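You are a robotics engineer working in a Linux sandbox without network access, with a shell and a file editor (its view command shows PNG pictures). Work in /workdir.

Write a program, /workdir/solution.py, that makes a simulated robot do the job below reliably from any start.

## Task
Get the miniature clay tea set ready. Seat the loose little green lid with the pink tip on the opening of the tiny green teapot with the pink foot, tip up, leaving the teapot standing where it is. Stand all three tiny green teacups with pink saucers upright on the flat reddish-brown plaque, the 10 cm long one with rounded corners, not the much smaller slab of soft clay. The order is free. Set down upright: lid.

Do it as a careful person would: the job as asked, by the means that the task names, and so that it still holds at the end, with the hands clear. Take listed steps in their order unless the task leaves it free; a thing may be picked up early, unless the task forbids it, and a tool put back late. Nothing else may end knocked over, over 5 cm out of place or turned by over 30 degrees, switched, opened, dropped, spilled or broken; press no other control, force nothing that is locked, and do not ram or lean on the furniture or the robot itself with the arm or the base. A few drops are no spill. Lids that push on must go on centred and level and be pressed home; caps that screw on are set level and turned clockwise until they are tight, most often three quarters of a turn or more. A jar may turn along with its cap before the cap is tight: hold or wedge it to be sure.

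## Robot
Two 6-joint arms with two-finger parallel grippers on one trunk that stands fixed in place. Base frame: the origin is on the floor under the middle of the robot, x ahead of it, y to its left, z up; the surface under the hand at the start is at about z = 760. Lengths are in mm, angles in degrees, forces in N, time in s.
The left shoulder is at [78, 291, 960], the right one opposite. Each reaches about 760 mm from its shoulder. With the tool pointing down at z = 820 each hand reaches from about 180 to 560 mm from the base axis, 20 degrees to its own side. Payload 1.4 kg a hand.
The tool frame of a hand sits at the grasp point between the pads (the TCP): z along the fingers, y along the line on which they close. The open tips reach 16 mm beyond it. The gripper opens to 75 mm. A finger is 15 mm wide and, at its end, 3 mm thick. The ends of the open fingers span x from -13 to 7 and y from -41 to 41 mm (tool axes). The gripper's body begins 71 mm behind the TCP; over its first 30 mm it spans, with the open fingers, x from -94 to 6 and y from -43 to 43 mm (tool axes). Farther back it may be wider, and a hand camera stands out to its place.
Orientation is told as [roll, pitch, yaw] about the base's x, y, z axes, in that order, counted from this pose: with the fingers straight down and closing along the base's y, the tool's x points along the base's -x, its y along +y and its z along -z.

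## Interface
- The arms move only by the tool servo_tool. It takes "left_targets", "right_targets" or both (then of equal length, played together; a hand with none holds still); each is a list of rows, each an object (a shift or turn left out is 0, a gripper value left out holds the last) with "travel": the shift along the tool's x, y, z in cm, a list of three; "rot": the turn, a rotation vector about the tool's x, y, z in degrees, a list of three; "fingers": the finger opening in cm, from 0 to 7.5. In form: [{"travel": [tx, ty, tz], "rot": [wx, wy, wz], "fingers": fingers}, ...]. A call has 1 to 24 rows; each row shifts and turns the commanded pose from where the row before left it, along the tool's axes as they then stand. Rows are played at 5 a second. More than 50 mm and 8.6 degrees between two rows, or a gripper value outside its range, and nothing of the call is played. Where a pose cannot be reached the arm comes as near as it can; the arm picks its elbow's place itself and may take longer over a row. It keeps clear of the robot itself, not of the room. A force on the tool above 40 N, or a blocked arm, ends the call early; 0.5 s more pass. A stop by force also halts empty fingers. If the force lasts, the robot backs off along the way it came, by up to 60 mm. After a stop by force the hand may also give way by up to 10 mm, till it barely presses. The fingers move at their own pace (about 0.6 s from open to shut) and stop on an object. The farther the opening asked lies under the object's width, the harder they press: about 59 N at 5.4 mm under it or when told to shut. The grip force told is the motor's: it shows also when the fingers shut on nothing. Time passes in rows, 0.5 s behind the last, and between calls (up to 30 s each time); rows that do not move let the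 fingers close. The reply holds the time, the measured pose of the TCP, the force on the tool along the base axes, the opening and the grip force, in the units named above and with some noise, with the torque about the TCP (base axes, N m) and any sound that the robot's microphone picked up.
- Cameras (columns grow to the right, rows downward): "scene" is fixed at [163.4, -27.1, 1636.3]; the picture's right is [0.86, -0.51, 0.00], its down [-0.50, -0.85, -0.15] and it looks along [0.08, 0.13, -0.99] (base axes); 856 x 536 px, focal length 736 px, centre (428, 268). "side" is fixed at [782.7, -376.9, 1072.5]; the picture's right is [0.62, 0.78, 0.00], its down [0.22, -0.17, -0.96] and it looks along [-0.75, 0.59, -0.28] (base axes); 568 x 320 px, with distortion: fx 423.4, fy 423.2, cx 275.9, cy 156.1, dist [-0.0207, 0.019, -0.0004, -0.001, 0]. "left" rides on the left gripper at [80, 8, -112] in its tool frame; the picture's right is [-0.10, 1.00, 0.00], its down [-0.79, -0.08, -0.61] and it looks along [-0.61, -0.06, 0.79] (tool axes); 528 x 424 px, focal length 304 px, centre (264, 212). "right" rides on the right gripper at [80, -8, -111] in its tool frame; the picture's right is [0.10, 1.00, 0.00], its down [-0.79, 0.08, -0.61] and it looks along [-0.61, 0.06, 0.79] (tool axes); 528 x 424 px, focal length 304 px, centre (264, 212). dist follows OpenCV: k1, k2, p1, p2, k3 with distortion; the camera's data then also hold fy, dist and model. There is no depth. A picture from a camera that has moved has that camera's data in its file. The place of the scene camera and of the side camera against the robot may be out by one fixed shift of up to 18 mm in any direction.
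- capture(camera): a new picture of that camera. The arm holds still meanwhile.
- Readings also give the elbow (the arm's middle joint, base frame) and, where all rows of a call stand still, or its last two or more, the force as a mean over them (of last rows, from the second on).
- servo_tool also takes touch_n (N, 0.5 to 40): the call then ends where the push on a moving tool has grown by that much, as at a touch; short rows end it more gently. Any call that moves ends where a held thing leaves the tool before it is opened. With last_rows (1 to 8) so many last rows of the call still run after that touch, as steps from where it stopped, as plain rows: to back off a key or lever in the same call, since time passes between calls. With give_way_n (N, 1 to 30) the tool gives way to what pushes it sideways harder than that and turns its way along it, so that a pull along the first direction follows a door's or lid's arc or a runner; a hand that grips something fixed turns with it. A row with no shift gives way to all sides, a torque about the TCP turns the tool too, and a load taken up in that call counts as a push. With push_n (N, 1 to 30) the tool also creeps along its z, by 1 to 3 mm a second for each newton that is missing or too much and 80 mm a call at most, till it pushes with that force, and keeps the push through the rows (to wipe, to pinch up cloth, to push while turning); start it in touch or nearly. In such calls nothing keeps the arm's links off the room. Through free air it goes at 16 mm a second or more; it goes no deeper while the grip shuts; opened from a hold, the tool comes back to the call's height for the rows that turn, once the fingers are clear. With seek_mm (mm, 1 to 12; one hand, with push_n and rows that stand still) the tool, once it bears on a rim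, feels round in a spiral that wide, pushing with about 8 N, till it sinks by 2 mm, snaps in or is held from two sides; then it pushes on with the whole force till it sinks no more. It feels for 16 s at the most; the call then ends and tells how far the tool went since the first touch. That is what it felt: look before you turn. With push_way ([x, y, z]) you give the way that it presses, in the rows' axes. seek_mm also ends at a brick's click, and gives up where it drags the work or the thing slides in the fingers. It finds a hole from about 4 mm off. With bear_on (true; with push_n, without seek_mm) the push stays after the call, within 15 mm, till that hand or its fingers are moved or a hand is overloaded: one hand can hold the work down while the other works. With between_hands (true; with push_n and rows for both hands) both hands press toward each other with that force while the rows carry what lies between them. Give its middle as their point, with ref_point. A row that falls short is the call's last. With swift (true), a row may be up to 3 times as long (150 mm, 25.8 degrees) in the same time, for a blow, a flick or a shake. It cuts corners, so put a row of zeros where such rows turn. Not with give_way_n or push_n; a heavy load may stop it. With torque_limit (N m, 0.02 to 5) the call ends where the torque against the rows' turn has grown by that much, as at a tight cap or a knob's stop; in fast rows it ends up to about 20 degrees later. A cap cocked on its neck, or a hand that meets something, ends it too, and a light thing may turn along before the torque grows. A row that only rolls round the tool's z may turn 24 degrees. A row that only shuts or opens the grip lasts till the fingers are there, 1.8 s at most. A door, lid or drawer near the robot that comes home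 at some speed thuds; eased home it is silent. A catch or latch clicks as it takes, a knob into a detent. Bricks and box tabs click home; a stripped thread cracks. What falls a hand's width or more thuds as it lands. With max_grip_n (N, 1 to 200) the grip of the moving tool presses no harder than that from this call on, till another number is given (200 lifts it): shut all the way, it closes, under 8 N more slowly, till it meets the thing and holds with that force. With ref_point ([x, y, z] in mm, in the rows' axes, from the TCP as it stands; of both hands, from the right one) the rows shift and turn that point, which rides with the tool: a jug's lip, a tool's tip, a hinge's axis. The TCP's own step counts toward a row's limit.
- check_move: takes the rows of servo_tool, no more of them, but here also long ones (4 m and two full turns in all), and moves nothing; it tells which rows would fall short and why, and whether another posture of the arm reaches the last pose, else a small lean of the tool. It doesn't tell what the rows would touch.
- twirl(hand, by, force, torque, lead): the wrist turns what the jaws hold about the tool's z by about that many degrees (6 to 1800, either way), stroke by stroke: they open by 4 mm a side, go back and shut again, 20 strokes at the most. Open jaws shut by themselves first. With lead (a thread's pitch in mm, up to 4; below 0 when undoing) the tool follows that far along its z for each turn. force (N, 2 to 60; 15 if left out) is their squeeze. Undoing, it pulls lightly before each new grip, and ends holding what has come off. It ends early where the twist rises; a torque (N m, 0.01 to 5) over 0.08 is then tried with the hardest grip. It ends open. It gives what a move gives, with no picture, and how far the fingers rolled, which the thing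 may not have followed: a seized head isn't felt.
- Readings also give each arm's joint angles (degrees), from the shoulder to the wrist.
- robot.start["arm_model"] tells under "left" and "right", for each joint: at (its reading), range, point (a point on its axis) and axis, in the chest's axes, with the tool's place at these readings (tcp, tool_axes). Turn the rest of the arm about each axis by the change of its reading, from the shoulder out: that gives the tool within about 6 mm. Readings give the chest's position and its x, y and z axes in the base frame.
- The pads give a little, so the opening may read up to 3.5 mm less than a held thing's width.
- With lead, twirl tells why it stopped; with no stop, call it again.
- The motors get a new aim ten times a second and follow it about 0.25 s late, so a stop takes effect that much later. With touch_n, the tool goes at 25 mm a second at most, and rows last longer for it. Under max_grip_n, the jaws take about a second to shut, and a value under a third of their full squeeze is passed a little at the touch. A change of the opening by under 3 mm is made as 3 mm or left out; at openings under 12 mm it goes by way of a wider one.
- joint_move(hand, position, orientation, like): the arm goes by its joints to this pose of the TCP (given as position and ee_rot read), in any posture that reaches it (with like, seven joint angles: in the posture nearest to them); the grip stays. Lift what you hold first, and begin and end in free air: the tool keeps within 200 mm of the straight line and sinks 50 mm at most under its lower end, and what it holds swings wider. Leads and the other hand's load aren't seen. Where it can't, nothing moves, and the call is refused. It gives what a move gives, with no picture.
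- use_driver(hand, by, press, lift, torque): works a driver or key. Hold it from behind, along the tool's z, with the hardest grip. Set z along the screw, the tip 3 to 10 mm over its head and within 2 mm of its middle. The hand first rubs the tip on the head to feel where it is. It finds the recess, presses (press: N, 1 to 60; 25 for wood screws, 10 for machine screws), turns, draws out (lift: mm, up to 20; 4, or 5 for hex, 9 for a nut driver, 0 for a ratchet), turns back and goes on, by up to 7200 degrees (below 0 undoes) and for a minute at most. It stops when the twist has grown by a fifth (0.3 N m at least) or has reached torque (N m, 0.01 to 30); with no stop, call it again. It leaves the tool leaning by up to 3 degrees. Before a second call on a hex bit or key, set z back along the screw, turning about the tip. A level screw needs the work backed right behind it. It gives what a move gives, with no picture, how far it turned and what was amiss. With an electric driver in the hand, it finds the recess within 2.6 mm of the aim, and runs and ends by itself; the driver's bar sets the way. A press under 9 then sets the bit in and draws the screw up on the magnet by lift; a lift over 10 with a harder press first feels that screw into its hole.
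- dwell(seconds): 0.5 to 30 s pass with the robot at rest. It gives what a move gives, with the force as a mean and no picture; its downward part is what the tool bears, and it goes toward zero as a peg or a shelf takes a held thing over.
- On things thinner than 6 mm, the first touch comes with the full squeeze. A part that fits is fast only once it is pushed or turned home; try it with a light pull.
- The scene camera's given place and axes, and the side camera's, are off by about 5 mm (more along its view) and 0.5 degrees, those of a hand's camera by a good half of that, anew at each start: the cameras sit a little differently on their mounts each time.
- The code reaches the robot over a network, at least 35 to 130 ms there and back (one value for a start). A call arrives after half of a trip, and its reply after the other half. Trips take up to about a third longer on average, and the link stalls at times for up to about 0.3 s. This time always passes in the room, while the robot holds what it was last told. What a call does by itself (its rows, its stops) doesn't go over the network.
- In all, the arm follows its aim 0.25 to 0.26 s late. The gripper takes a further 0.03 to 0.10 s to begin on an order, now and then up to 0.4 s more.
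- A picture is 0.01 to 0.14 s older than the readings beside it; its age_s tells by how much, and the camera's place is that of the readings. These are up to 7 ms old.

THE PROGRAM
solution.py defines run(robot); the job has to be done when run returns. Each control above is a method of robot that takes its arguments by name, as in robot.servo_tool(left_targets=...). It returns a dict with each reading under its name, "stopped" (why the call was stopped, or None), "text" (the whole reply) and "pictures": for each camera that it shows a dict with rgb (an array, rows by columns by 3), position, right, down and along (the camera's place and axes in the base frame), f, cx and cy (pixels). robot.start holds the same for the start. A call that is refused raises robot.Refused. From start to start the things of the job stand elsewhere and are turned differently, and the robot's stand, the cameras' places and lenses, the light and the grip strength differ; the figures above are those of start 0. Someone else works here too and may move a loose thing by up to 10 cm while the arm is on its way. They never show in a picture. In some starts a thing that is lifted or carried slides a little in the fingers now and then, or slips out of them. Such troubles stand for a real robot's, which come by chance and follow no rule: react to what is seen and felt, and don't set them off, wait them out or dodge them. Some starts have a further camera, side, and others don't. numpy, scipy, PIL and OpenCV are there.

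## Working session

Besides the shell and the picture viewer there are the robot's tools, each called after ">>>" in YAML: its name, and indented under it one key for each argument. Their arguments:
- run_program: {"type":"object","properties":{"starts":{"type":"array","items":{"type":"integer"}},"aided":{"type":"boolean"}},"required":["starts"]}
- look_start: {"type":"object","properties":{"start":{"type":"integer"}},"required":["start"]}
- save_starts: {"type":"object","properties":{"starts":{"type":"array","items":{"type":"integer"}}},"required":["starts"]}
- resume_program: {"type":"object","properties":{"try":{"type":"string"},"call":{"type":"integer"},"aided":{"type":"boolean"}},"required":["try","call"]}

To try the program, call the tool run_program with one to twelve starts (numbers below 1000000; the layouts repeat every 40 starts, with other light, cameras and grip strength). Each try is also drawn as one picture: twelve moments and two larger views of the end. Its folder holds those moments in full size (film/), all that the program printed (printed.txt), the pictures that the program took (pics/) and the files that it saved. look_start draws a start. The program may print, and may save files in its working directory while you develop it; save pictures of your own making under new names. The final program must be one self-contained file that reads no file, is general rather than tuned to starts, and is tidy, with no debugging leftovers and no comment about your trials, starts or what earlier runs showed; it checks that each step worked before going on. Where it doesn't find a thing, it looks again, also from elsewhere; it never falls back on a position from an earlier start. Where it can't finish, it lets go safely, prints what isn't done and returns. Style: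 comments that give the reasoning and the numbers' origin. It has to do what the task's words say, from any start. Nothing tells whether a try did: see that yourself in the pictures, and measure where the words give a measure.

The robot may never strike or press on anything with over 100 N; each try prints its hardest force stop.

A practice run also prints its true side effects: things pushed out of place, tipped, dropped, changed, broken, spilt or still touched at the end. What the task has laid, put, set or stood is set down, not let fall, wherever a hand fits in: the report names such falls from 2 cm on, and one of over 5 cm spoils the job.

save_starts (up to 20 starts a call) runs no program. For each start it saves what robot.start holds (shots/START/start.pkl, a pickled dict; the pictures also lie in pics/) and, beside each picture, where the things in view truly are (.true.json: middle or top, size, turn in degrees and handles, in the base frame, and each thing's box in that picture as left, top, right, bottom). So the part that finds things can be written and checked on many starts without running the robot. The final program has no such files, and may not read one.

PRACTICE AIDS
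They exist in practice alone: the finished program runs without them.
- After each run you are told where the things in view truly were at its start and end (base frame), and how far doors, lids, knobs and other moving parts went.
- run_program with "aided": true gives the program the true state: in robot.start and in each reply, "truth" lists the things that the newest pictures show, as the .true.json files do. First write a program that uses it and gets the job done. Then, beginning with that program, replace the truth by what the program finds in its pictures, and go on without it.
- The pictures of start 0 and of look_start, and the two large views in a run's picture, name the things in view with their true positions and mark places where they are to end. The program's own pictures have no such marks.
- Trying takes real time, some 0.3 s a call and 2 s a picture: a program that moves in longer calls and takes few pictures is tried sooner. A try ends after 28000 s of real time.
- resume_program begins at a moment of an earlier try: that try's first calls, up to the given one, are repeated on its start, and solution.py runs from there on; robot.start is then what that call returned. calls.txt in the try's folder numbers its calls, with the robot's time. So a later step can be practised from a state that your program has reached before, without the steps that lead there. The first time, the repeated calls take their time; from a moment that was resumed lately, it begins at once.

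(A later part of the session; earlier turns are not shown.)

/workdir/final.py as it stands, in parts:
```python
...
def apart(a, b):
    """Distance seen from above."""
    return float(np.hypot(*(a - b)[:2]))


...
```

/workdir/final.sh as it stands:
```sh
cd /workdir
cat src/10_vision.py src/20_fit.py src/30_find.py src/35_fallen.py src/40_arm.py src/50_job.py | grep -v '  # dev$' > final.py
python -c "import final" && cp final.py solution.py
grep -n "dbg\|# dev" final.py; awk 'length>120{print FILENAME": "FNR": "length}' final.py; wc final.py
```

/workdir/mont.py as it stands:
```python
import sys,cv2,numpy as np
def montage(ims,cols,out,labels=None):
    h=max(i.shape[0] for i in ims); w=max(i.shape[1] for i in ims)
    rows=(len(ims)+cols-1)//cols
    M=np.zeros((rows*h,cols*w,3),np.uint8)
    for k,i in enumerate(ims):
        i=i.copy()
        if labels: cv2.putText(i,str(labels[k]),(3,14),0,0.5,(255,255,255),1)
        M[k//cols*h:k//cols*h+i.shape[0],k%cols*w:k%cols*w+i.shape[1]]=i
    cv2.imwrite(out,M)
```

View /workdir/v/a.png

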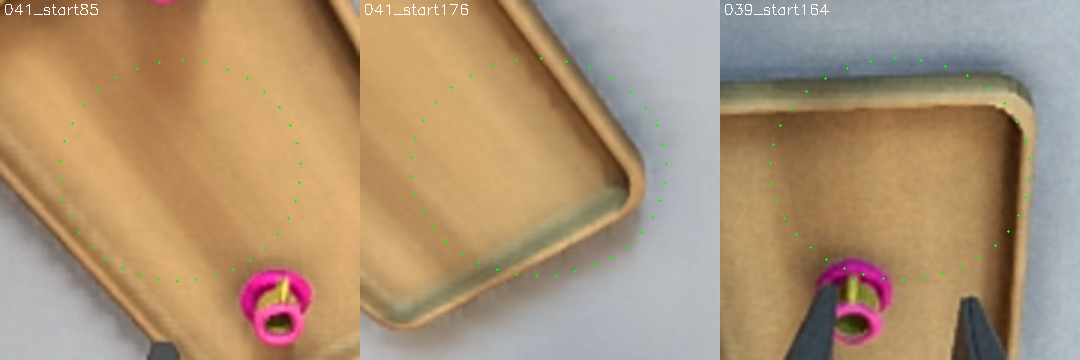

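```bash
cd /workdir; sh final.sh; python lint.py | tail -4; grep -n -i "start [0-9]\|trial\|run [0-9]\|earlier\|truth\|open(\|pickle\|print(" solution.py; grep -n "count" solution.py; python -m pyflakes solution.py 2>/dev/null; sed -n '/^def fit_mount/,/^# Finding/p' solution.py; sed -n '/    def trail/,/    # Pictures/p' solution.py
```

```text
 1638 11946 86078 final.py
unused genexpr .0
unused genexpr .0
never used {'__init__', 'run'}
attrs not defined {'foot', 'kind', 'parts', 'score', 'yaw', 'discs', 'anchor', 'tilts', '_replace', 'weights'}
344:def imprint(view, shape, foot):
647:    pink that the earlier one lacks.  A piece is about 10 px wide there."""
1446:        shape = imprint(view, POT, pot)
1638:    print('Not done: %s.' % '; '.join(undone) if undone else 'Done: the lid is seated and the cups are on the plaque.')
134:RED = 0.17  # 'is red' from which a pixel counts as plaque: two thirds of its 0.26, while the table has 0
564:# about the middle of the widest one.  The weights make the lid's small pink tip count as much as its
612:        # Colour left over round the drawing counts against it, or any large green thing would agree.
620:    """A copy of a view in which the teapot, if it is among these things, counts as hidden."""
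657:# The gripper in the tool frame, after the robot's description; for the fingers, y counts from the pad.
788:        count = max(1, int(np.ceil(max(np.linalg.norm(aim - start) / step, np.linalg.norm(spin) / 7))))
790:        for share in np.arange(1, count + 1) / count:
965:# plaque and it counts; at the second it is left alone.  So a cup that does not count is always taken again.
1041:        """Toppled pieces look much like other bits of clay, so only those count that lie where one has been
1216:        for count in range(10):
1224:            if count % 3 == 0 or in_place():
1230:            end = end + max(0.4, 0.9 / (1 + count / 2)) * np.r_[(foot + shift - arm.tip)[:2], -above]
1456:        for count in range(16):
1472:            end, goal = end + aim - goal + (0.7 if count < 2 else 0.5) * miss, aim
1552:        hand lies low, so things in its way count ten times as much as otherwise."""
def fit_mount(picture, axes, told, width):
    """Place of the hand's camera in the tool frame, from the outline of the open fingertips; None where
    that does not fit.  The told place is off by about 3 mm, several times the lid's play."""
    def shown(place):
        return view.project(points + told - place)

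    def contrast(places):  # clipped, so that one strong edge behind the fingers does not outweigh all others
        inside, outside = (10 - sample(dark, shown(places[:, None]) + side * 1.5 * normals) for side in (-1, 1))
        return np.log(outside / inside).clip(-0.3, 0.4).sum(1)

    view = View(picture, told, axes)
    points, tangents, signs = finger_outline(width)
    t = view.project(points + tangents) - shown(told)
    normals = unit(np.c_[t[:, 1], -t[:, 0]]) * signs[:, None]
    dark = view.channel('dark')
    # A search over four times that error comes first: by about a pixel across the line of sight, by 2 mm along it.
    steps = np.mgrid[-10:10.1:0.5, -10:10.1:0.5, -14:14.1:2].reshape(3, -1).T
    places = told + steps @ np.array([axes[0], axes[1], unit(points.mean(0) - told)])
    place = places[contrast(places).argmax()]
    for reach in (3, 2, 1.5):
        edges, strength = find_edges(dark, shown(place), normals, reach)

        def misfit(x):
            return np.r_[((shown(x) - edges) * normals).sum(1) * (strength > 4), 0.05 * (x - told)]

        result = least_squares(misfit, place, loss='soft_l1' if reach > 2 else 'cauchy', f_scale=0.25)
        place = result.x
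    return place if np.mean((abs(result.fun[:-3]) < 0.5) & (strength > 4)) > 0.6 else None


# ---------------------------------------------------------------------------------------------------
# Finding things
    def trail(self):
        """Where friction leaves the tool after a stroke through free air, from its command: to the side as
        the last strokes did, and above it by 0.8 degrees at the shoulder."""
        return self.heading(self.tcp, self.read_axes) @ np.r_[self.drift, 0.0135 * apart(self.tcp, self.shoulder)]

    def aim_for(self, tip):
        """The command at which a stroke through free air leaves the tip at that point."""
        return self.tcp + tip - self.tip - self.trail

    def stroke(self, end, aim_axes, height):
        """Comes down to the commanded point end from that much above it.  A swing to one side at the top
        first frees all joints, so that they always stick the same way.  Returns how far above the command
        the tool has stayed."""
        top = end + height * UP
        rows = self.rows_to(np.r_[self.aim[:2], top[2]], self.aim_axes, 40)
        for point, pace in ((top + self.heading(self.tcp, self.read_axes) @ [-9, 7, 0], 8), (top, 3), (end, 2.5)):
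            rows += self.rows_to(point, aim_axes, pace)
        self.play(rows)
        lag = self.heading(self.tcp, self.read_axes).T @ (self.tcp - self.aim)
        if lag[2] < self.trail[2] + 3:  # it has ended in the air
            self.drift = (self.drift + lag[:2]) / 2
        return lag[2]

    def press(self, free_lag, step):
        """Steps down until the tool is held up: it no longer follows, and it is two steps farther behind
        its command than in free air.  The joints are so soft that this is a push of a few newtons."""
        free_lag = np.clip(free_lag, self.trail[2] - 1.5, self.trail[2] + 1.5)
        for _ in range(12):
            before = self.tcp[2]
            self.nudge(-step * UP)
            if self.tcp[2] - self.aim[2] > free_lag + 2 * step and before - self.tcp[2] < step / 4:
                return
        raise Setback('there is nothing to touch')

    def touch(self, tip):
        """Goes down until the tool is held up, which is expected with the tip at that point.  Heights are
        read to within about 7 mm, so a stop much higher up is the hand meeting something else."""
        end = self.aim_for(tip + 5 * UP)
        for _ in range(3):
            lag = self.stroke(end, self.aim_axes, 15)
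            if apart(self.tip, tip) < 4:
                break
            end = end + 0.8 * (tip - self.tip) * [1, 1, 0]
        self.press(lag, 2.5)
        self.relax()
        if self.tip[2] > tip[2] + 18:
            self.halt('the hand is held up too early')

    # Pictures
```

```bash
cd /workdir; python - <<'E'
def edit(p,pairs):
    s=open(p).read()
    for a,b in pairs:
        assert s.count(a)==1,a
        s=s.replace(a,b)
    open(p,'w').write(s)
edit('src/20_fit.py',[("    # A search over four times that error comes first: by about a pixel across the line of sight, by 2 mm along it.","    # A search over several times that error comes first: by about a pixel across the line of sight, 2 mm along it.")])
edit('src/40_arm.py',[("  # it has ended in the air","  # held up any higher, it has touched something"),
("""            if apart(self.tip, tip) < 4:
""","""            if apart(self.tip, tip) < 4:  # the fingers have 6 mm to spare beside a piece
""")])
E
sh final.sh; cmp final.py solution.py && md5sum solution.py; cp solution.py final_v1.py
```

```text
 1638 11958 86148 final.py
8bb6d55c1e5d425b572256dd197d6d67  solution.py
```

>>> run_program:
  starts: [200,225,227,228,229,231,232,233,234,235,237,238]

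```text
start 200: the program ran to its end; ended at 278 s after 197 calls; force stops 0; side effects: none; picture: runs/042_start200/film.png
truly, at the start (base frame, mm): clay teapot lid middle [258.0, 226.0, 766.0], turned 67.0 degrees; clay teapot middle [381.0, 160.0, 771.0], turned -77.0 degrees; clay teacup with pressed-on saucer middle [420.0, -43.0, 770.0], turned 47.0 degrees; clay base plaque top [280.0, 50.0, 766.0], turned -90.0 degrees; clay teacup with pressed-on saucer middle [415.0, -86.0, 769.0], turned -128.0 degrees; clay teacup with pressed-on saucer middle [368.0, -68.0, 765.0], turned 169.0 degrees; blue clay figurine middle [535.0, 234.0, 782.0], turned -90.0 degrees; clay doll middle [544.0, 217.0, 784.0], turned -90.0 degrees; pink clay figurine middle [562.0, 300.0, 783.0], turned -90.0 degrees; clay ox middle [439.0, 73.0, 787.0], turned -90.0 degrees; clay watermelon half middle [483.0, 74.0, 800.0], turned -90.0 degrees; clay base plaque middle [280.0, 50.0, 763.0], turned -90.0 degrees; orange clay figurine middle [412.0, 67.0, 779.0], turned -90.0 degrees; clay watermelon half middle [480.0, 64.0, 800.0], turned -90.0 degrees; clay strawberry middle [498.0, 71.0, 801.0], turned -90.0 degrees; clay house door middle [550.0, 147.0, 773.0], turned to 38.0 degrees (shut 0.0, open 100.0)
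truly, at the end (base frame, mm): clay teapot lid middle [381.0, 162.0, 786.0], turned 119.0 degrees; clay teapot middle [381.0, 160.0, 771.0], turned -77.0 degrees; clay teacup with pressed-on saucer middle [275.0, 77.0, 772.0], turned 50.0 degrees; clay base plaque top [280.0, 50.0, 766.0], turned -90.0 degrees; clay teacup with pressed-on saucer middle [272.0, 24.0, 771.0], turned -89.0 degrees; clay teacup with pressed-on saucer middle [294.0, 49.0, 771.0], turned -140.0 degrees; clay plum middle [409.0, -360.0, 773.0], turned -40.0 degrees; clay lemon middle [409.0, -326.0, 773.0], turned -90.0 degrees; clay flatbread middle [409.0, -290.0, 769.0], turned -90.0 degrees; clay pail middle [451.0, -372.0, 777.0], turned -90.0 degrees; clay cooking pot middle [449.0, -336.0, 774.0], turned -90.0 degrees; clay water pitcher middle [453.0, -302.0, 776.0], turned -90.0 degrees; clay plate middle [407.0, -252.0, 769.0], turned -90.0 degrees; clay griddle middle [447.0, -260.0, 770.0], turned -110.0 degrees; display board middle [465.0, -290.0, 764.0], turned -90.0 degrees; clay plate middle [407.0, -218.0, 769.0], turned -90.0 degrees
truly, parts that move: clay house door turns from 0 (shut) to 100 (open) degrees: 38 at the start, 38 to 38 on the way, 38 at the end
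Done: the lid is seated and the cups are on the plaque.

start 225: the program ran to its end; ended at 271 s after 195 calls; force stops 0; side effects: none; picture: runs/042_start225/film.png
truly, at the start (base frame, mm): clay teapot lid middle [375.0, 281.0, 766.0], turned -137.0 degrees; clay teapot middle [571.0, 226.0, 771.0], turned 33.0 degrees; clay teacup with pressed-on saucer middle [494.0, -122.0, 770.0], turned 115.0 degrees; clay base plaque top [380.0, 50.0, 766.0], turned -90.0 degrees; clay teacup with pressed-on saucer middle [515.0, -86.0, 769.0], turned -128.0 degrees; clay teacup with pressed-on saucer middle [500.0, -46.0, 769.0], turned 166.0 degrees; clay base plaque middle [380.0, 50.0, 763.0], turned -90.0 degrees; orange clay figurine middle [512.0, 67.0, 779.0], turned -90.0 degrees; clay ox middle [539.0, 73.0, 787.0], turned -90.0 degrees; small wooden tray middle [515.0, -85.0, 764.0], turned -90.0 degrees; clay watermelon half middle [583.0, 74.0, 800.0], turned -90.0 degrees; clay watermelon half middle [580.0, 64.0, 800.0], turned -90.0 degrees; clay watermelon middle [584.0, 52.0, 804.0], turned -90.0 degrees; clay plate middle [507.0, -218.0, 769.0], turned -90.0 degrees; clay strawberry middle [598.0, 71.0, 801.0], turned -90.0 degrees; clay fruit cart middle [596.0, 61.0, 780.0], turned -90.0 degrees
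truly, at the end (base frame, mm): clay teapot lid middle [567.0, 225.0, 786.0], turned -25.0 degrees; clay teapot middle [569.0, 226.0, 771.0], turned 32.0 degrees; clay teacup with pressed-on saucer middle [374.0, 25.0, 772.0], turned 65.0 degrees; clay base plaque top [380.0, 50.0, 766.0], turned -90.0 degrees; clay teacup with pressed-on saucer middle [373.0, 77.0, 771.0], turned -114.0 degrees; clay teacup with pressed-on saucer middle [395.0, 52.0, 771.0], turned -155.0 degrees; clay plum middle [509.0, -360.0, 773.0], turned -40.0 degrees; clay lemon middle [509.0, -326.0, 773.0], turned -90.0 degrees; banding wheel plate middle [340.0, -580.0, 814.0], turned to -0.0 degrees (shut 0.0, open 360.0); clay plate middle [507.0, -252.0, 769.0], turned -90.0 degrees; clay cooking pot middle [549.0, -336.0, 774.0], turned -90.0 degrees; clay plate middle [507.0, -218.0, 769.0], turned -90.0 degrees; clay griddle middle [547.0, -260.0, 770.0], turned -110.0 degrees; display board middle [565.0, -290.0, 764.0], turned -90.0 degrees; clay cooking stove middle [543.0, -212.0, 774.0], turned -82.0 degrees; clay charpai cot middle [607.0, -356.0, 778.0], turned -98.0 degrees
truly, parts that move: clay house door turns from 0 (shut) to 100 (open) degrees: 38 at the start, 38 to 38 on the way, 38 at the end; banding wheel plate turns from 0 (shut) to 360 (open) degrees: -0 at the start, -0 to -0 on the way, -0 at the end
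Done: the lid is seated and the cups are on the plaque.

start 227: the program ran to its end; ended at 303 s after 217 calls; force stops 0; side effects: none; picture: runs/042_start227/film.png
truly, at the start (base frame, mm): clay teapot lid middle [404.0, 202.0, 766.0], turned -33.0 degrees; clay teapot middle [485.0, 294.0, 771.0], turned 146.0 degrees; clay teacup with pressed-on saucer middle [472.0, -80.0, 770.0], turned -99.0 degrees; clay base plaque top [330.0, 100.0, 766.0], turned -90.0 degrees; clay teacup with pressed-on saucer middle [465.0, -36.0, 769.0], turned -128.0 degrees; clay teacup with pressed-on saucer middle [489.0, -1.0, 769.0], turned -80.0 degrees; small wooden tray middle [465.0, -35.0, 764.0], turned -90.0 degrees; clay plate middle [457.0, -168.0, 769.0], turned -90.0 degrees; clay base plaque middle [330.0, 100.0, 763.0], turned -90.0 degrees; clay plate middle [457.0, -202.0, 769.0], turned -90.0 degrees; clay cooking stove middle [493.0, -162.0, 774.0], turned -82.0 degrees; clay flatbread middle [459.0, -240.0, 769.0], turned -90.0 degrees; clay griddle middle [497.0, -210.0, 770.0], turned -110.0 degrees; orange clay figurine middle [462.0, 117.0, 779.0], turned -90.0 degrees; clay ox middle [490.0, 123.0, 787.0], turned -90.0 degrees; clay lemon middle [459.0, -276.0, 773.0], turned -90.0 degrees
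truly, at the end (base frame, mm): clay teapot lid middle [487.0, 294.0, 786.0], turned -25.0 degrees; clay teapot middle [485.0, 295.0, 771.0], turned 145.0 degrees; clay teacup with pressed-on saucer middle [339.0, 103.0, 772.0], turned -140.0 degrees; clay base plaque top [330.0, 100.0, 766.0], turned -90.0 degrees; clay teacup with pressed-on saucer middle [320.0, 73.0, 771.0], turned -112.0 degrees; clay teacup with pressed-on saucer middle [317.0, 124.0, 771.0], turned -64.0 degrees; banding wheel plate middle [290.0, -530.0, 814.0], turned to -0.0 degrees (shut 0.0, open 360.0); clay lemon middle [459.0, -276.0, 773.0], turned -90.0 degrees; clay pail middle [501.0, -322.0, 777.0], turned -90.0 degrees; clay flatbread middle [459.0, -240.0, 769.0], turned -90.0 degrees; clay water pitcher middle [503.0, -252.0, 776.0], turned -90.0 degrees; clay plate middle [457.0, -202.0, 769.0], turned -90.0 degrees; clay charpai cot middle [557.0, -306.0, 778.0], turned -98.0 degrees; display board middle [515.0, -240.0, 764.0], turned -90.0 degrees; clay griddle middle [497.0, -210.0, 770.0], turned -110.0 degrees; clay plate middle [457.0, -168.0, 769.0], turned -90.0 degrees
truly, parts that move: clay house door turns from 0 (shut) to 100 (open) degrees: 38 at the start, 38 to 38 on the way, 38 at the end; banding wheel plate turns from 0 (shut) to 360 (open) degrees: -0 at the start, -0 to -0 on the way, -0 at the end
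Done: the lid is seated and the cups are on the plaque.

start 228: the program ran to its end; ended at 278 s after 206 calls; force stops 0; side effects: none; picture: runs/042_start228/film.png
truly, at the start (base frame, mm): clay teapot lid middle [281.0, 212.0, 766.0], turned 113.0 degrees; clay teapot middle [383.0, 89.0, 771.0], turned -39.0 degrees; clay teacup with pressed-on saucer middle [430.0, -173.0, 770.0], turned -18.0 degrees; clay base plaque top [280.0, 0.0, 766.0], turned -90.0 degrees; clay teacup with pressed-on saucer middle [415.0, -136.0, 769.0], turned -128.0 degrees; clay teacup with pressed-on saucer middle [436.0, -96.0, 769.0], turned -171.0 degrees; small wooden tray middle [415.0, -135.0, 764.0], turned -90.0 degrees; clay plate middle [407.0, -268.0, 769.0], turned -90.0 degrees; orange clay figurine middle [412.0, 17.0, 779.0], turned -90.0 degrees; clay cooking stove middle [443.0, -262.0, 774.0], turned -82.0 degrees; clay ox middle [439.0, 23.0, 787.0], turned -90.0 degrees; clay watermelon half middle [483.0, 24.0, 800.0], turned -90.0 degrees; clay watermelon half middle [480.0, 14.0, 800.0], turned -90.0 degrees; blue clay figurine middle [535.0, 184.0, 782.0], turned -90.0 degrees; clay watermelon middle [484.0, 2.0, 804.0], turned -90.0 degrees; clay doll middle [544.0, 167.0, 784.0], turned -90.0 degrees
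truly, at the end (base frame, mm): clay teapot lid middle [380.0, 91.0, 786.0], turned 143.0 degrees; clay teapot middle [383.0, 89.0, 771.0], turned -39.0 degrees; clay teacup with pressed-on saucer middle [293.0, 3.0, 772.0], turned 87.0 degrees; clay base plaque top [280.0, 0.0, 766.0], turned -90.0 degrees; clay teacup with pressed-on saucer middle [271.0, -29.0, 771.0], turned -105.0 degrees; clay teacup with pressed-on saucer middle [272.0, 28.0, 771.0], turned -142.0 degrees; clay lemon middle [409.0, -376.0, 773.0], turned -90.0 degrees; clay flatbread middle [409.0, -340.0, 769.0], turned -90.0 degrees; clay plum middle [409.0, -410.0, 773.0], turned -40.0 degrees; clay plate middle [407.0, -302.0, 769.0], turned -90.0 degrees; clay water pitcher middle [453.0, -352.0, 776.0], turned -90.0 degrees; clay cooking pot middle [449.0, -386.0, 774.0], turned -90.0 degrees; clay plate middle [407.0, -268.0, 769.0], turned -90.0 degrees; clay pail middle [451.0, -422.0, 777.0], turned -90.0 degrees; clay griddle middle [447.0, -310.0, 770.0], turned -110.0 degrees; display board middle [465.0, -340.0, 764.0], turned -90.0 degrees
truly, parts that move: clay house door turns from 0 (shut) to 100 (open) degrees: 38 at the start, 38 to 38 on the way, 38 at the end
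Done: the lid is seated and the cups are on the plaque.

start 229: the program ran to its end; ended at 294 s after 205 calls; force stops 0; side effects: none; picture: runs/042_start229/film.png
truly, at the start (base frame, mm): clay teapot lid middle [292.0, 235.0, 766.0], turned 67.0 degrees; clay teapot middle [496.0, 281.0, 771.0], turned 81.0 degrees; clay teacup with pressed-on saucer middle [411.0, -77.0, 770.0], turned -120.0 degrees; clay base plaque top [280.0, 100.0, 766.0], turned -90.0 degrees; clay teacup with pressed-on saucer middle [415.0, -36.0, 769.0], turned -128.0 degrees; clay teacup with pressed-on saucer middle [412.0, -4.0, 769.0], turned -78.0 degrees; small wooden tray middle [415.0, -35.0, 764.0], turned -90.0 degrees; clay plate middle [407.0, -168.0, 769.0], turned -90.0 degrees; orange clay figurine middle [412.0, 117.0, 779.0], turned -90.0 degrees; clay cooking stove middle [443.0, -162.0, 774.0], turned -82.0 degrees; clay ox middle [439.0, 124.0, 787.0], turned -90.0 degrees; clay plate middle [407.0, -202.0, 769.0], turned -90.0 degrees; clay base plaque middle [280.0, 100.0, 763.0], turned -90.0 degrees; clay watermelon half middle [483.0, 124.0, 800.0], turned -90.0 degrees; clay watermelon half middle [480.0, 114.0, 800.0], turned -90.0 degrees; clay watermelon middle [484.0, 103.0, 804.0], turned -90.0 degrees
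truly, at the end (base frame, mm): clay teapot lid middle [494.0, 280.0, 786.0], turned -174.0 degrees; clay teapot middle [495.0, 282.0, 771.0], turned 80.0 degrees; clay teacup with pressed-on saucer middle [264.0, 124.0, 772.0], turned -122.0 degrees; clay base plaque top [280.0, 100.0, 766.0], turned -90.0 degrees; clay teacup with pressed-on saucer middle [265.0, 70.0, 771.0], turned -105.0 degrees; clay teacup with pressed-on saucer middle [296.0, 96.0, 771.0], turned -72.0 degrees; clay plum middle [409.0, -310.0, 773.0], turned -40.0 degrees; clay lemon middle [409.0, -276.0, 773.0], turned -90.0 degrees; clay pail middle [451.0, -322.0, 777.0], turned -90.0 degrees; clay cooking pot middle [449.0, -286.0, 774.0], turned -90.0 degrees; clay flatbread middle [409.0, -240.0, 769.0], turned -90.0 degrees; banding wheel plate middle [240.0, -530.0, 814.0], turned to -0.0 degrees (shut 0.0, open 360.0); clay water pitcher middle [453.0, -252.0, 776.0], turned -90.0 degrees; clay charpai cot middle [507.0, -306.0, 778.0], turned -98.0 degrees; clay plate middle [407.0, -202.0, 769.0], turned -90.0 degrees; display board middle [465.0, -240.0, 764.0], turned -90.0 degrees
truly, parts that move: banding wheel plate turns from 0 (shut) to 360 (open) degrees: -0 at the start, -0 to -0 on the way, -0 at the end; clay house door turns from 0 (shut) to 100 (open) degrees: 38 at the start, 38 to 38 on the way, 38 at the end
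Done: the lid is seated and the cups are on the plaque.

start 231: the program ran to its end; ended at 265 s after 192 calls; force stops 0; side effects: none; picture: runs/042_start231/film.png
truly, at the start (base frame, mm): clay teapot lid middle [369.0, 259.0, 766.0], turned -23.0 degrees; clay teapot middle [508.0, 245.0, 771.0], turned 145.0 degrees; clay teacup with pressed-on saucer middle [534.0, -130.0, 770.0], turned -107.0 degrees; clay base plaque top [380.0, 50.0, 766.0], turned -90.0 degrees; clay teacup with pressed-on saucer middle [515.0, -86.0, 769.0], turned -128.0 degrees; clay teacup with pressed-on saucer middle [512.0, -54.0, 769.0], turned -78.0 degrees; clay base plaque middle [380.0, 50.0, 763.0], turned -90.0 degrees; orange clay figurine middle [512.0, 67.0, 779.0], turned -90.0 degrees; clay ox middle [539.0, 73.0, 787.0], turned -90.0 degrees; clay watermelon half middle [583.0, 74.0, 800.0], turned -90.0 degrees; clay watermelon half middle [580.0, 64.0, 800.0], turned -90.0 degrees; clay watermelon middle [584.0, 52.0, 804.0], turned -90.0 degrees; clay strawberry middle [598.0, 71.0, 801.0], turned -90.0 degrees; clay fruit cart middle [596.0, 61.0, 780.0], turned -90.0 degrees; clay orange middle [609.0, 72.0, 803.0], turned -90.0 degrees; clay apple middle [605.0, 63.0, 802.0], turned -90.0 degrees
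truly, at the end (base frame, mm): clay teapot lid middle [509.0, 244.0, 786.0], turned -37.0 degrees; clay teapot middle [508.0, 245.0, 771.0], turned 145.0 degrees; clay teacup with pressed-on saucer middle [375.0, 78.0, 772.0], turned -128.0 degrees; clay base plaque top [380.0, 50.0, 766.0], turned -90.0 degrees; clay teacup with pressed-on saucer middle [373.0, 21.0, 771.0], turned -106.0 degrees; clay teacup with pressed-on saucer middle [391.0, 49.0, 771.0], turned -107.0 degrees; clay plum middle [509.0, -360.0, 773.0], turned -40.0 degrees; clay lemon middle [509.0, -326.0, 773.0], turned -90.0 degrees; banding wheel plate middle [340.0, -580.0, 814.0], turned to -0.0 degrees (shut 0.0, open 360.0); clay flatbread middle [509.0, -290.0, 769.0], turned -90.0 degrees; clay plate middle [507.0, -252.0, 769.0], turned -90.0 degrees; clay cooking pot middle [549.0, -336.0, 774.0], turned -90.0 degrees; clay pail middle [551.0, -372.0, 777.0], turned -90.0 degrees; clay water pitcher middle [553.0, -302.0, 776.0], turned -90.0 degrees; clay plate middle [507.0, -218.0, 769.0], turned -90.0 degrees; clay griddle middle [547.0, -260.0, 770.0], turned -110.0 degrees
truly, parts that move: clay house door turns from 0 (shut) to 100 (open) degrees: 38 at the start, 38 to 38 on the way, 38 at the end; banding wheel plate turns from 0 (shut) to 360 (open) degrees: -0 at the start, -0 to -0 on the way, -0 at the end
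Done: the lid is seated and the cups are on the plaque.

start 232: the program ran to its end; ended at 261 s after 194 calls; force stops 0; side effects: none; picture: runs/042_start232/film.png
truly, at the start (base frame, mm): clay teapot lid middle [331.0, 292.0, 766.0], turned 44.0 degrees; clay teapot middle [434.0, 211.0, 771.0], turned -72.0 degrees; clay teacup with pressed-on saucer middle [480.0, -118.0, 770.0], turned -173.0 degrees; clay base plaque top [330.0, 50.0, 766.0], turned -90.0 degrees; clay teacup with pressed-on saucer middle [465.0, -86.0, 769.0], turned -128.0 degrees; clay teacup with pressed-on saucer middle [449.0, -50.0, 769.0], turned 5.0 degrees; clay base plaque middle [330.0, 50.0, 763.0], turned -90.0 degrees; orange clay figurine middle [462.0, 67.0, 779.0], turned -90.0 degrees; clay ox middle [489.0, 73.0, 787.0], turned -90.0 degrees; clay watermelon half middle [533.0, 74.0, 800.0], turned -90.0 degrees; clay watermelon half middle [530.0, 64.0, 800.0], turned -90.0 degrees; clay watermelon middle [534.0, 52.0, 804.0], turned -90.0 degrees; clay strawberry middle [548.0, 71.0, 801.0], turned -90.0 degrees; clay fruit cart middle [546.0, 61.0, 780.0], turned -90.0 degrees; clay orange middle [559.0, 72.0, 803.0], turned -90.0 degrees; clay apple middle [555.0, 63.0, 802.0], turned -90.0 degrees
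truly, at the end (base frame, mm): clay teapot lid middle [433.0, 214.0, 786.0], turned 66.0 degrees; clay teapot middle [434.0, 211.0, 771.0], turned -72.0 degrees; clay teacup with pressed-on saucer middle [346.0, 53.0, 772.0], turned -114.0 degrees; clay base plaque top [330.0, 50.0, 766.0], turned -90.0 degrees; clay teacup with pressed-on saucer middle [324.0, 79.0, 771.0], turned -119.0 degrees; clay teacup with pressed-on saucer middle [328.0, 29.0, 771.0], turned 35.0 degrees; clay plum middle [459.0, -360.0, 773.0], turned -40.0 degrees; clay lemon middle [459.0, -326.0, 773.0], turned -90.0 degrees; clay flatbread middle [459.0, -290.0, 769.0], turned -90.0 degrees; clay cooking pot middle [499.0, -336.0, 774.0], turned -90.0 degrees; clay plate middle [457.0, -252.0, 769.0], turned -90.0 degrees; clay water pitcher middle [503.0, -302.0, 776.0], turned -90.0 degrees; banding wheel plate middle [290.0, -580.0, 814.0], turned to -0.0 degrees (shut 0.0, open 360.0); clay plate middle [457.0, -218.0, 769.0], turned -90.0 degrees; clay griddle middle [497.0, -260.0, 770.0], turned -110.0 degrees; display board middle [515.0, -290.0, 764.0], turned -90.0 degrees
truly, parts that move: clay house door turns from 0 (shut) to 100 (open) degrees: 38 at the start, 38 to 38 on the way, 38 at the end; banding wheel plate turns from 0 (shut) to 360 (open) degrees: -0 at the start, -0 to -0 on the way, -0 at the end
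Done: the lid is seated and the cups are on the plaque.

start 233: the program ran to its end; ended at 279 s after 205 calls; force stops 0; side effects: none; picture: runs/042_start233/film.png
truly, at the start (base frame, mm): clay teapot lid middle [273.0, 294.0, 766.0], turned 37.0 degrees; clay teapot middle [368.0, 112.0, 771.0], turned 167.0 degrees; clay teacup with pressed-on saucer middle [433.0, -123.0, 770.0], turned -63.0 degrees; clay base plaque top [280.0, 50.0, 766.0], turned -90.0 degrees; clay teacup with pressed-on saucer middle [415.0, -86.0, 769.0], turned -128.0 degrees; clay teacup with pressed-on saucer middle [406.0, -41.0, 769.0], turned 121.0 degrees; clay plate middle [407.0, -218.0, 769.0], turned -90.0 degrees; clay cooking stove middle [443.0, -212.0, 774.0], turned -82.0 degrees; small wooden tray middle [415.0, -85.0, 764.0], turned -90.0 degrees; clay plate middle [407.0, -252.0, 769.0], turned -90.0 degrees; clay griddle middle [447.0, -260.0, 770.0], turned -110.0 degrees; clay flatbread middle [409.0, -290.0, 769.0], turned -90.0 degrees; clay water well middle [507.0, -217.0, 793.0], turned -80.0 degrees; orange clay figurine middle [412.0, 67.0, 779.0], turned -90.0 degrees; clay tree middle [513.0, -278.0, 803.0], turned -60.0 degrees; clay water pitcher middle [453.0, -302.0, 776.0], turned -90.0 degrees
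truly, at the end (base frame, mm): clay teapot lid middle [370.0, 112.0, 786.0], turned 65.0 degrees; clay teapot middle [368.0, 112.0, 771.0], turned 167.0 degrees; clay teacup with pressed-on saucer middle [276.0, 21.0, 772.0], turned 47.0 degrees; clay base plaque top [280.0, 50.0, 766.0], turned -90.0 degrees; clay teacup with pressed-on saucer middle [294.0, 47.0, 771.0], turned -136.0 degrees; clay teacup with pressed-on saucer middle [278.0, 76.0, 771.0], turned 94.0 degrees; clay plum middle [409.0, -360.0, 773.0], turned -40.0 degrees; clay lemon middle [409.0, -326.0, 773.0], turned -90.0 degrees; clay flatbread middle [409.0, -290.0, 769.0], turned -90.0 degrees; clay cooking pot middle [449.0, -336.0, 774.0], turned -90.0 degrees; clay pail middle [451.0, -372.0, 777.0], turned -90.0 degrees; clay water pitcher middle [453.0, -302.0, 776.0], turned -90.0 degrees; clay plate middle [407.0, -252.0, 769.0], turned -90.0 degrees; clay griddle middle [447.0, -260.0, 770.0], turned -110.0 degrees; clay plate middle [407.0, -218.0, 769.0], turned -90.0 degrees; display board middle [465.0, -290.0, 764.0], turned -90.0 degrees
Done: the lid is seated and the cups are on the plaque.

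start 234: the program ran to its end; ended at 281 s after 203 calls; force stops 0; side effects: none; picture: runs/042_start234/film.png
truly, at the start (base frame, mm): clay teapot lid middle [398.0, 156.0, 766.0], turned -13.0 degrees; clay teapot middle [529.0, 201.0, 771.0], turned 47.0 degrees; clay teacup with pressed-on saucer middle [482.0, -177.0, 770.0], turned -41.0 degrees; clay base plaque top [330.0, 0.0, 766.0], turned -90.0 degrees; clay teacup with pressed-on saucer middle [465.0, -136.0, 769.0], turned -128.0 degrees; clay teacup with pressed-on saucer middle [478.0, -98.0, 769.0], turned -145.0 degrees; small wooden tray middle [465.0, -135.0, 764.0], turned -90.0 degrees; clay plate middle [457.0, -268.0, 769.0], turned -90.0 degrees; clay cooking stove middle [493.0, -262.0, 774.0], turned -82.0 degrees; clay plate middle [457.0, -302.0, 769.0], turned -90.0 degrees; clay base plaque middle [330.0, 0.0, 763.0], turned -90.0 degrees; orange clay figurine middle [462.0, 17.0, 779.0], turned -90.0 degrees; clay ox middle [489.0, 23.0, 787.0], turned -90.0 degrees; clay griddle middle [497.0, -310.0, 770.0], turned -110.0 degrees; clay flatbread middle [459.0, -340.0, 769.0], turned -90.0 degrees; blue clay figurine middle [585.0, 184.0, 782.0], turned -90.0 degrees
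truly, at the end (base frame, mm): clay teapot lid middle [526.0, 198.0, 786.0], turned 114.0 degrees; clay teapot middle [528.0, 200.0, 771.0], turned 47.0 degrees; clay teacup with pressed-on saucer middle [326.0, 30.0, 772.0], turned 75.0 degrees; clay base plaque top [330.0, 0.0, 766.0], turned -90.0 degrees; clay teacup with pressed-on saucer middle [323.0, -30.0, 771.0], turned -144.0 degrees; clay teacup with pressed-on saucer middle [341.0, -1.0, 771.0], turned -146.0 degrees; clay flatbread middle [459.0, -340.0, 769.0], turned -90.0 degrees; clay plum middle [459.0, -410.0, 773.0], turned -40.0 degrees; clay plate middle [457.0, -302.0, 769.0], turned -90.0 degrees; clay plate middle [457.0, -268.0, 769.0], turned -90.0 degrees; clay water pitcher middle [503.0, -352.0, 776.0], turned -90.0 degrees; clay cooking pot middle [499.0, -386.0, 774.0], turned -90.0 degrees; clay griddle middle [497.0, -310.0, 770.0], turned -110.0 degrees; clay pail middle [501.0, -422.0, 777.0], turned -90.0 degrees; clay cooking stove middle [493.0, -262.0, 774.0], turned -82.0 degrees; display board middle [515.0, -340.0, 764.0], turned -90.0 degrees
truly, parts that move: clay house door turns from 0 (shut) to 100 (open) degrees: 38 at the start, 38 to 38 on the way, 38 at the end
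Done: the lid is seated and the cups are on the plaque.

start 235: the program ran to its end; ended at 338 s after 243 calls; force stops 0; side effects: none; picture: runs/042_start235/film.png
truly, at the start (base frame, mm): clay teapot lid middle [400.0, 366.0, 766.0], turned -100.0 degrees; clay teapot middle [507.0, 245.0, 771.0], turned 70.0 degrees; clay teacup with pressed-on saucer middle [512.0, -68.0, 770.0], turned -70.0 degrees; clay base plaque top [380.0, 100.0, 766.0], turned -90.0 degrees; clay teacup with pressed-on saucer middle [515.0, -36.0, 769.0], turned -128.0 degrees; clay teacup with pressed-on saucer middle [500.0, 2.0, 769.0], turned 14.0 degrees; clay plate middle [507.0, -168.0, 769.0], turned -90.0 degrees; clay base plaque middle [380.0, 100.0, 763.0], turned -90.0 degrees; small wooden tray middle [515.0, -35.0, 764.0], turned -90.0 degrees; clay plate middle [507.0, -202.0, 769.0], turned -90.0 degrees; clay cooking stove middle [543.0, -162.0, 774.0], turned -82.0 degrees; clay flatbread middle [509.0, -240.0, 769.0], turned -90.0 degrees; orange clay figurine middle [512.0, 117.0, 779.0], turned -90.0 degrees; clay griddle middle [547.0, -210.0, 770.0], turned -110.0 degrees; clay lemon middle [509.0, -276.0, 773.0], turned -90.0 degrees; clay ox middle [540.0, 123.0, 787.0], turned -90.0 degrees
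truly, at the end (base frame, mm): clay teapot lid middle [506.0, 243.0, 786.0], turned -153.0 degrees; clay teapot middle [507.0, 245.0, 771.0], turned 70.0 degrees; clay teacup with pressed-on saucer middle [393.0, 99.0, 772.0], turned 39.0 degrees; clay base plaque top [380.0, 100.0, 766.0], turned -90.0 degrees; clay teacup with pressed-on saucer middle [375.0, 72.0, 771.0], turned -124.0 degrees; clay teacup with pressed-on saucer middle [381.0, 127.0, 771.0], turned 31.0 degrees; banding wheel plate middle [340.0, -530.0, 814.0], turned to -0.0 degrees (shut 0.0, open 360.0); banding wheel middle [340.0, -530.0, 778.0], turned -90.0 degrees; clay flatbread middle [509.0, -240.0, 769.0], turned -90.0 degrees; clay pail middle [551.0, -322.0, 777.0], turned -90.0 degrees; clay cooking pot middle [549.0, -286.0, 774.0], turned -90.0 degrees; clay plate middle [507.0, -202.0, 769.0], turned -90.0 degrees; clay water pitcher middle [553.0, -252.0, 776.0], turned -90.0 degrees; clay plate middle [507.0, -168.0, 769.0], turned -90.0 degrees; clay griddle middle [547.0, -210.0, 770.0], turned -110.0 degrees; display board middle [565.0, -240.0, 764.0], turned -90.0 degrees
truly, parts that move: banding wheel plate turns from 0 (shut) to 360 (open) degrees: -0 at the start, -0 to -0 on the way, -0 at the end; clay house door turns from 0 (shut) to 100 (open) degrees: 38 at the start, 38 to 38 on the way, 38 at the end
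Done: the lid is seated and the cups are on the plaque.

start 237: the program ran to its end; ended at 261 s after 194 calls; force stops 0; side effects: none; picture: runs/042_start237/film.png
truly, at the start (base frame, mm): clay teapot lid middle [402.0, 162.0, 766.0], turned -29.0 degrees; clay teapot middle [481.0, 160.0, 771.0], turned 9.0 degrees; clay teacup with pressed-on saucer middle [451.0, -126.0, 770.0], turned 113.0 degrees; clay base plaque top [330.0, 50.0, 766.0], turned -90.0 degrees; clay teacup with pressed-on saucer middle [465.0, -86.0, 769.0], turned -128.0 degrees; clay teacup with pressed-on saucer middle [482.0, -44.0, 769.0], turned 74.0 degrees; orange clay figurine middle [462.0, 67.0, 779.0], turned -90.0 degrees; clay base plaque middle [330.0, 50.0, 763.0], turned -90.0 degrees; clay ox middle [489.0, 73.0, 787.0], turned -90.0 degrees; clay watermelon half middle [533.0, 74.0, 800.0], turned -90.0 degrees; clay watermelon half middle [530.0, 64.0, 800.0], turned -90.0 degrees; clay watermelon middle [534.0, 52.0, 804.0], turned -90.0 degrees; clay strawberry middle [548.0, 71.0, 801.0], turned -90.0 degrees; clay fruit cart middle [546.0, 61.0, 780.0], turned -90.0 degrees; clay orange middle [559.0, 72.0, 803.0], turned -90.0 degrees; clay apple middle [555.0, 63.0, 802.0], turned -90.0 degrees
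truly, at the end (base frame, mm): clay teapot lid middle [480.0, 161.0, 786.0], turned -21.0 degrees; clay teapot middle [481.0, 161.0, 771.0], turned 10.0 degrees; clay teacup with pressed-on saucer middle [322.0, 25.0, 772.0], turned 100.0 degrees; clay base plaque top [330.0, 50.0, 766.0], turned -90.0 degrees; clay teacup with pressed-on saucer middle [318.0, 78.0, 771.0], turned -106.0 degrees; clay teacup with pressed-on saucer middle [339.0, 53.0, 771.0], turned 37.0 degrees; clay plum middle [459.0, -360.0, 773.0], turned -40.0 degrees; clay lemon middle [459.0, -326.0, 773.0], turned -90.0 degrees; clay flatbread middle [459.0, -290.0, 769.0], turned -90.0 degrees; clay plate middle [457.0, -252.0, 769.0], turned -90.0 degrees; clay cooking pot middle [499.0, -336.0, 774.0], turned -90.0 degrees; clay pail middle [501.0, -372.0, 777.0], turned -90.0 degrees; clay water pitcher middle [503.0, -302.0, 776.0], turned -90.0 degrees; banding wheel plate middle [290.0, -580.0, 814.0], turned to -0.0 degrees (shut 0.0, open 360.0); clay plate middle [457.0, -218.0, 769.0], turned -90.0 degrees; clay griddle middle [497.0, -260.0, 770.0], turned -110.0 degrees
truly, parts that move: banding wheel plate turns from 0 (shut) to 360 (open) degrees: -0 at the start, -0 to -0 on the way, -0 at the end; clay house door turns from 0 (shut) to 100 (open) degrees: 38 at the start, 38 to 38 on the way, 38 at the end
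Done: the lid is seated and the cups are on the plaque.

start 238: the program ran to its end; ended at 305 s after 211 calls; force stops 0; side effects: none; picture: runs/042_start238/film.png
truly, at the start (base frame, mm): clay teapot lid middle [353.0, 113.0, 766.0], turned 58.0 degrees; clay teapot middle [506.0, 187.0, 771.0], turned 91.0 degrees; clay teacup with pressed-on saucer middle [495.0, -175.0, 770.0], turned 148.0 degrees; clay base plaque top [380.0, 0.0, 766.0], turned -90.0 degrees; clay teacup with pressed-on saucer middle [515.0, -136.0, 769.0], turned -128.0 degrees; clay teacup with pressed-on saucer middle [512.0, -104.0, 769.0], turned -78.0 degrees; small wooden tray middle [515.0, -135.0, 764.0], turned -90.0 degrees; clay plate middle [507.0, -268.0, 769.0], turned -90.0 degrees; clay base plaque middle [380.0, 0.0, 763.0], turned -90.0 degrees; clay plate middle [507.0, -302.0, 769.0], turned -90.0 degrees; clay cooking stove middle [543.0, -262.0, 774.0], turned -82.0 degrees; clay flatbread middle [509.0, -340.0, 769.0], turned -90.0 degrees; clay griddle middle [547.0, -310.0, 770.0], turned -110.0 degrees; orange clay figurine middle [512.0, 17.0, 779.0], turned -90.0 degrees; clay lemon middle [509.0, -376.0, 773.0], turned -90.0 degrees; clay water well middle [607.0, -267.0, 793.0], turned -80.0 degrees
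truly, at the end (base frame, mm): clay teapot lid middle [506.0, 186.0, 786.0], turned 141.0 degrees; clay teapot middle [506.0, 188.0, 771.0], turned 91.0 degrees; clay teacup with pressed-on saucer middle [372.0, -29.0, 772.0], turned -132.0 degrees; clay base plaque top [380.0, 0.0, 766.0], turned -90.0 degrees; clay teacup with pressed-on saucer middle [374.0, 29.0, 771.0], turned -147.0 degrees; clay teacup with pressed-on saucer middle [393.0, -1.0, 771.0], turned -118.0 degrees; clay lemon middle [509.0, -376.0, 773.0], turned -90.0 degrees; clay flatbread middle [509.0, -340.0, 769.0], turned -90.0 degrees; clay plum middle [509.0, -410.0, 773.0], turned -40.0 degrees; clay plate middle [507.0, -302.0, 769.0], turned -90.0 degrees; clay plate middle [507.0, -268.0, 769.0], turned -90.0 degrees; clay cooking pot middle [549.0, -386.0, 774.0], turned -90.0 degrees; clay water pitcher middle [553.0, -352.0, 776.0], turned -90.0 degrees; clay griddle middle [547.0, -310.0, 770.0], turned -110.0 degrees; clay cooking stove middle [543.0, -262.0, 774.0], turned -82.0 degrees; banding wheel plate middle [340.0, -630.0, 814.0], turned to -0.0 degrees (shut 0.0, open 360.0)
truly, parts that move: clay house door turns from 0 (shut) to 100 (open) degrees: 38 at the start, 38 to 38 on the way, 38 at the end; banding wheel plate turns from 0 (shut) to 360 (open) degrees: -0 at the start, -0 to -0 on the way, -0 at the end
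Done: the lid is seated and the cups are on the plaque.
```

```bash
cd /workdir; md5sum solution.py; cmp solution.py runs/042_start200/solution.py && echo same; for d in runs/042_*; do echo $d scenes $(ls $d/pics/*_scene.png | wc -l) pics $(ls $d/pics/*.png | wc -l) "|" $(cat $d/printed.txt); done
python - <<'E'
import glob,cv2,json,numpy as np
from mont import montage
ims=[];lab=[]
for d in sorted(glob.glob('runs/042_*')):
    f=sorted(glob.glob(d+'/pics/*_left.png')+glob.glob(d+'/pics/*_right.png'),key=lambda p:int(p.split('/')[-1].split('_')[0]))
    a=cv2.imread(f[-2]);b=cv2.imread(f[-1])
    ims.append(cv2.resize(a[20:160,194:334],(250,250),interpolation=cv2.INTER_CUBIC));lab.append(d[-3:]+' lid')
    ims.append(cv2.resize(b[0:220,154:374],(250,250),interpolation=cv2.INTER_CUBIC));lab.append(d[-3:]+' cups')
montage(ims,6,'v/a.png',lab)
E
```

```text
8bb6d55c1e5d425b572256dd197d6d67  solution.py
same
runs/042_start200 scenes 2 pics 54 | Done: the lid is seated and the cups are on the plaque.
runs/042_start225 scenes 2 pics 55 | Done: the lid is seated and the cups are on the plaque.
runs/042_start227 scenes 2 pics 55 | Done: the lid is seated and the cups are on the plaque.
runs/042_start228 scenes 2 pics 56 | Done: the lid is seated and the cups are on the plaque.
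runs/042_start229 scenes 2 pics 56 | Done: the lid is seated and the cups are on the plaque.
runs/042_start231 scenes 2 pics 53 | Done: the lid is seated and the cups are on the plaque.
runs/042_start232 scenes 2 pics 54 | Done: the lid is seated and the cups are on the plaque.
runs/042_start233 scenes 2 pics 56 | Done: the lid is seated and the cups are on the plaque.
runs/042_start234 scenes 2 pics 54 | Done: the lid is seated and the cups are on the plaque.
runs/042_start235 scenes 3 pics 65 | Done: the lid is seated and the cups are on the plaque.
runs/042_start237 scenes 2 pics 54 | Done: the lid is seated and the cups are on the plaque.
runs/042_start238 scenes 2 pics 57 | Done: the lid is seated and the cups are on the plaque.
```

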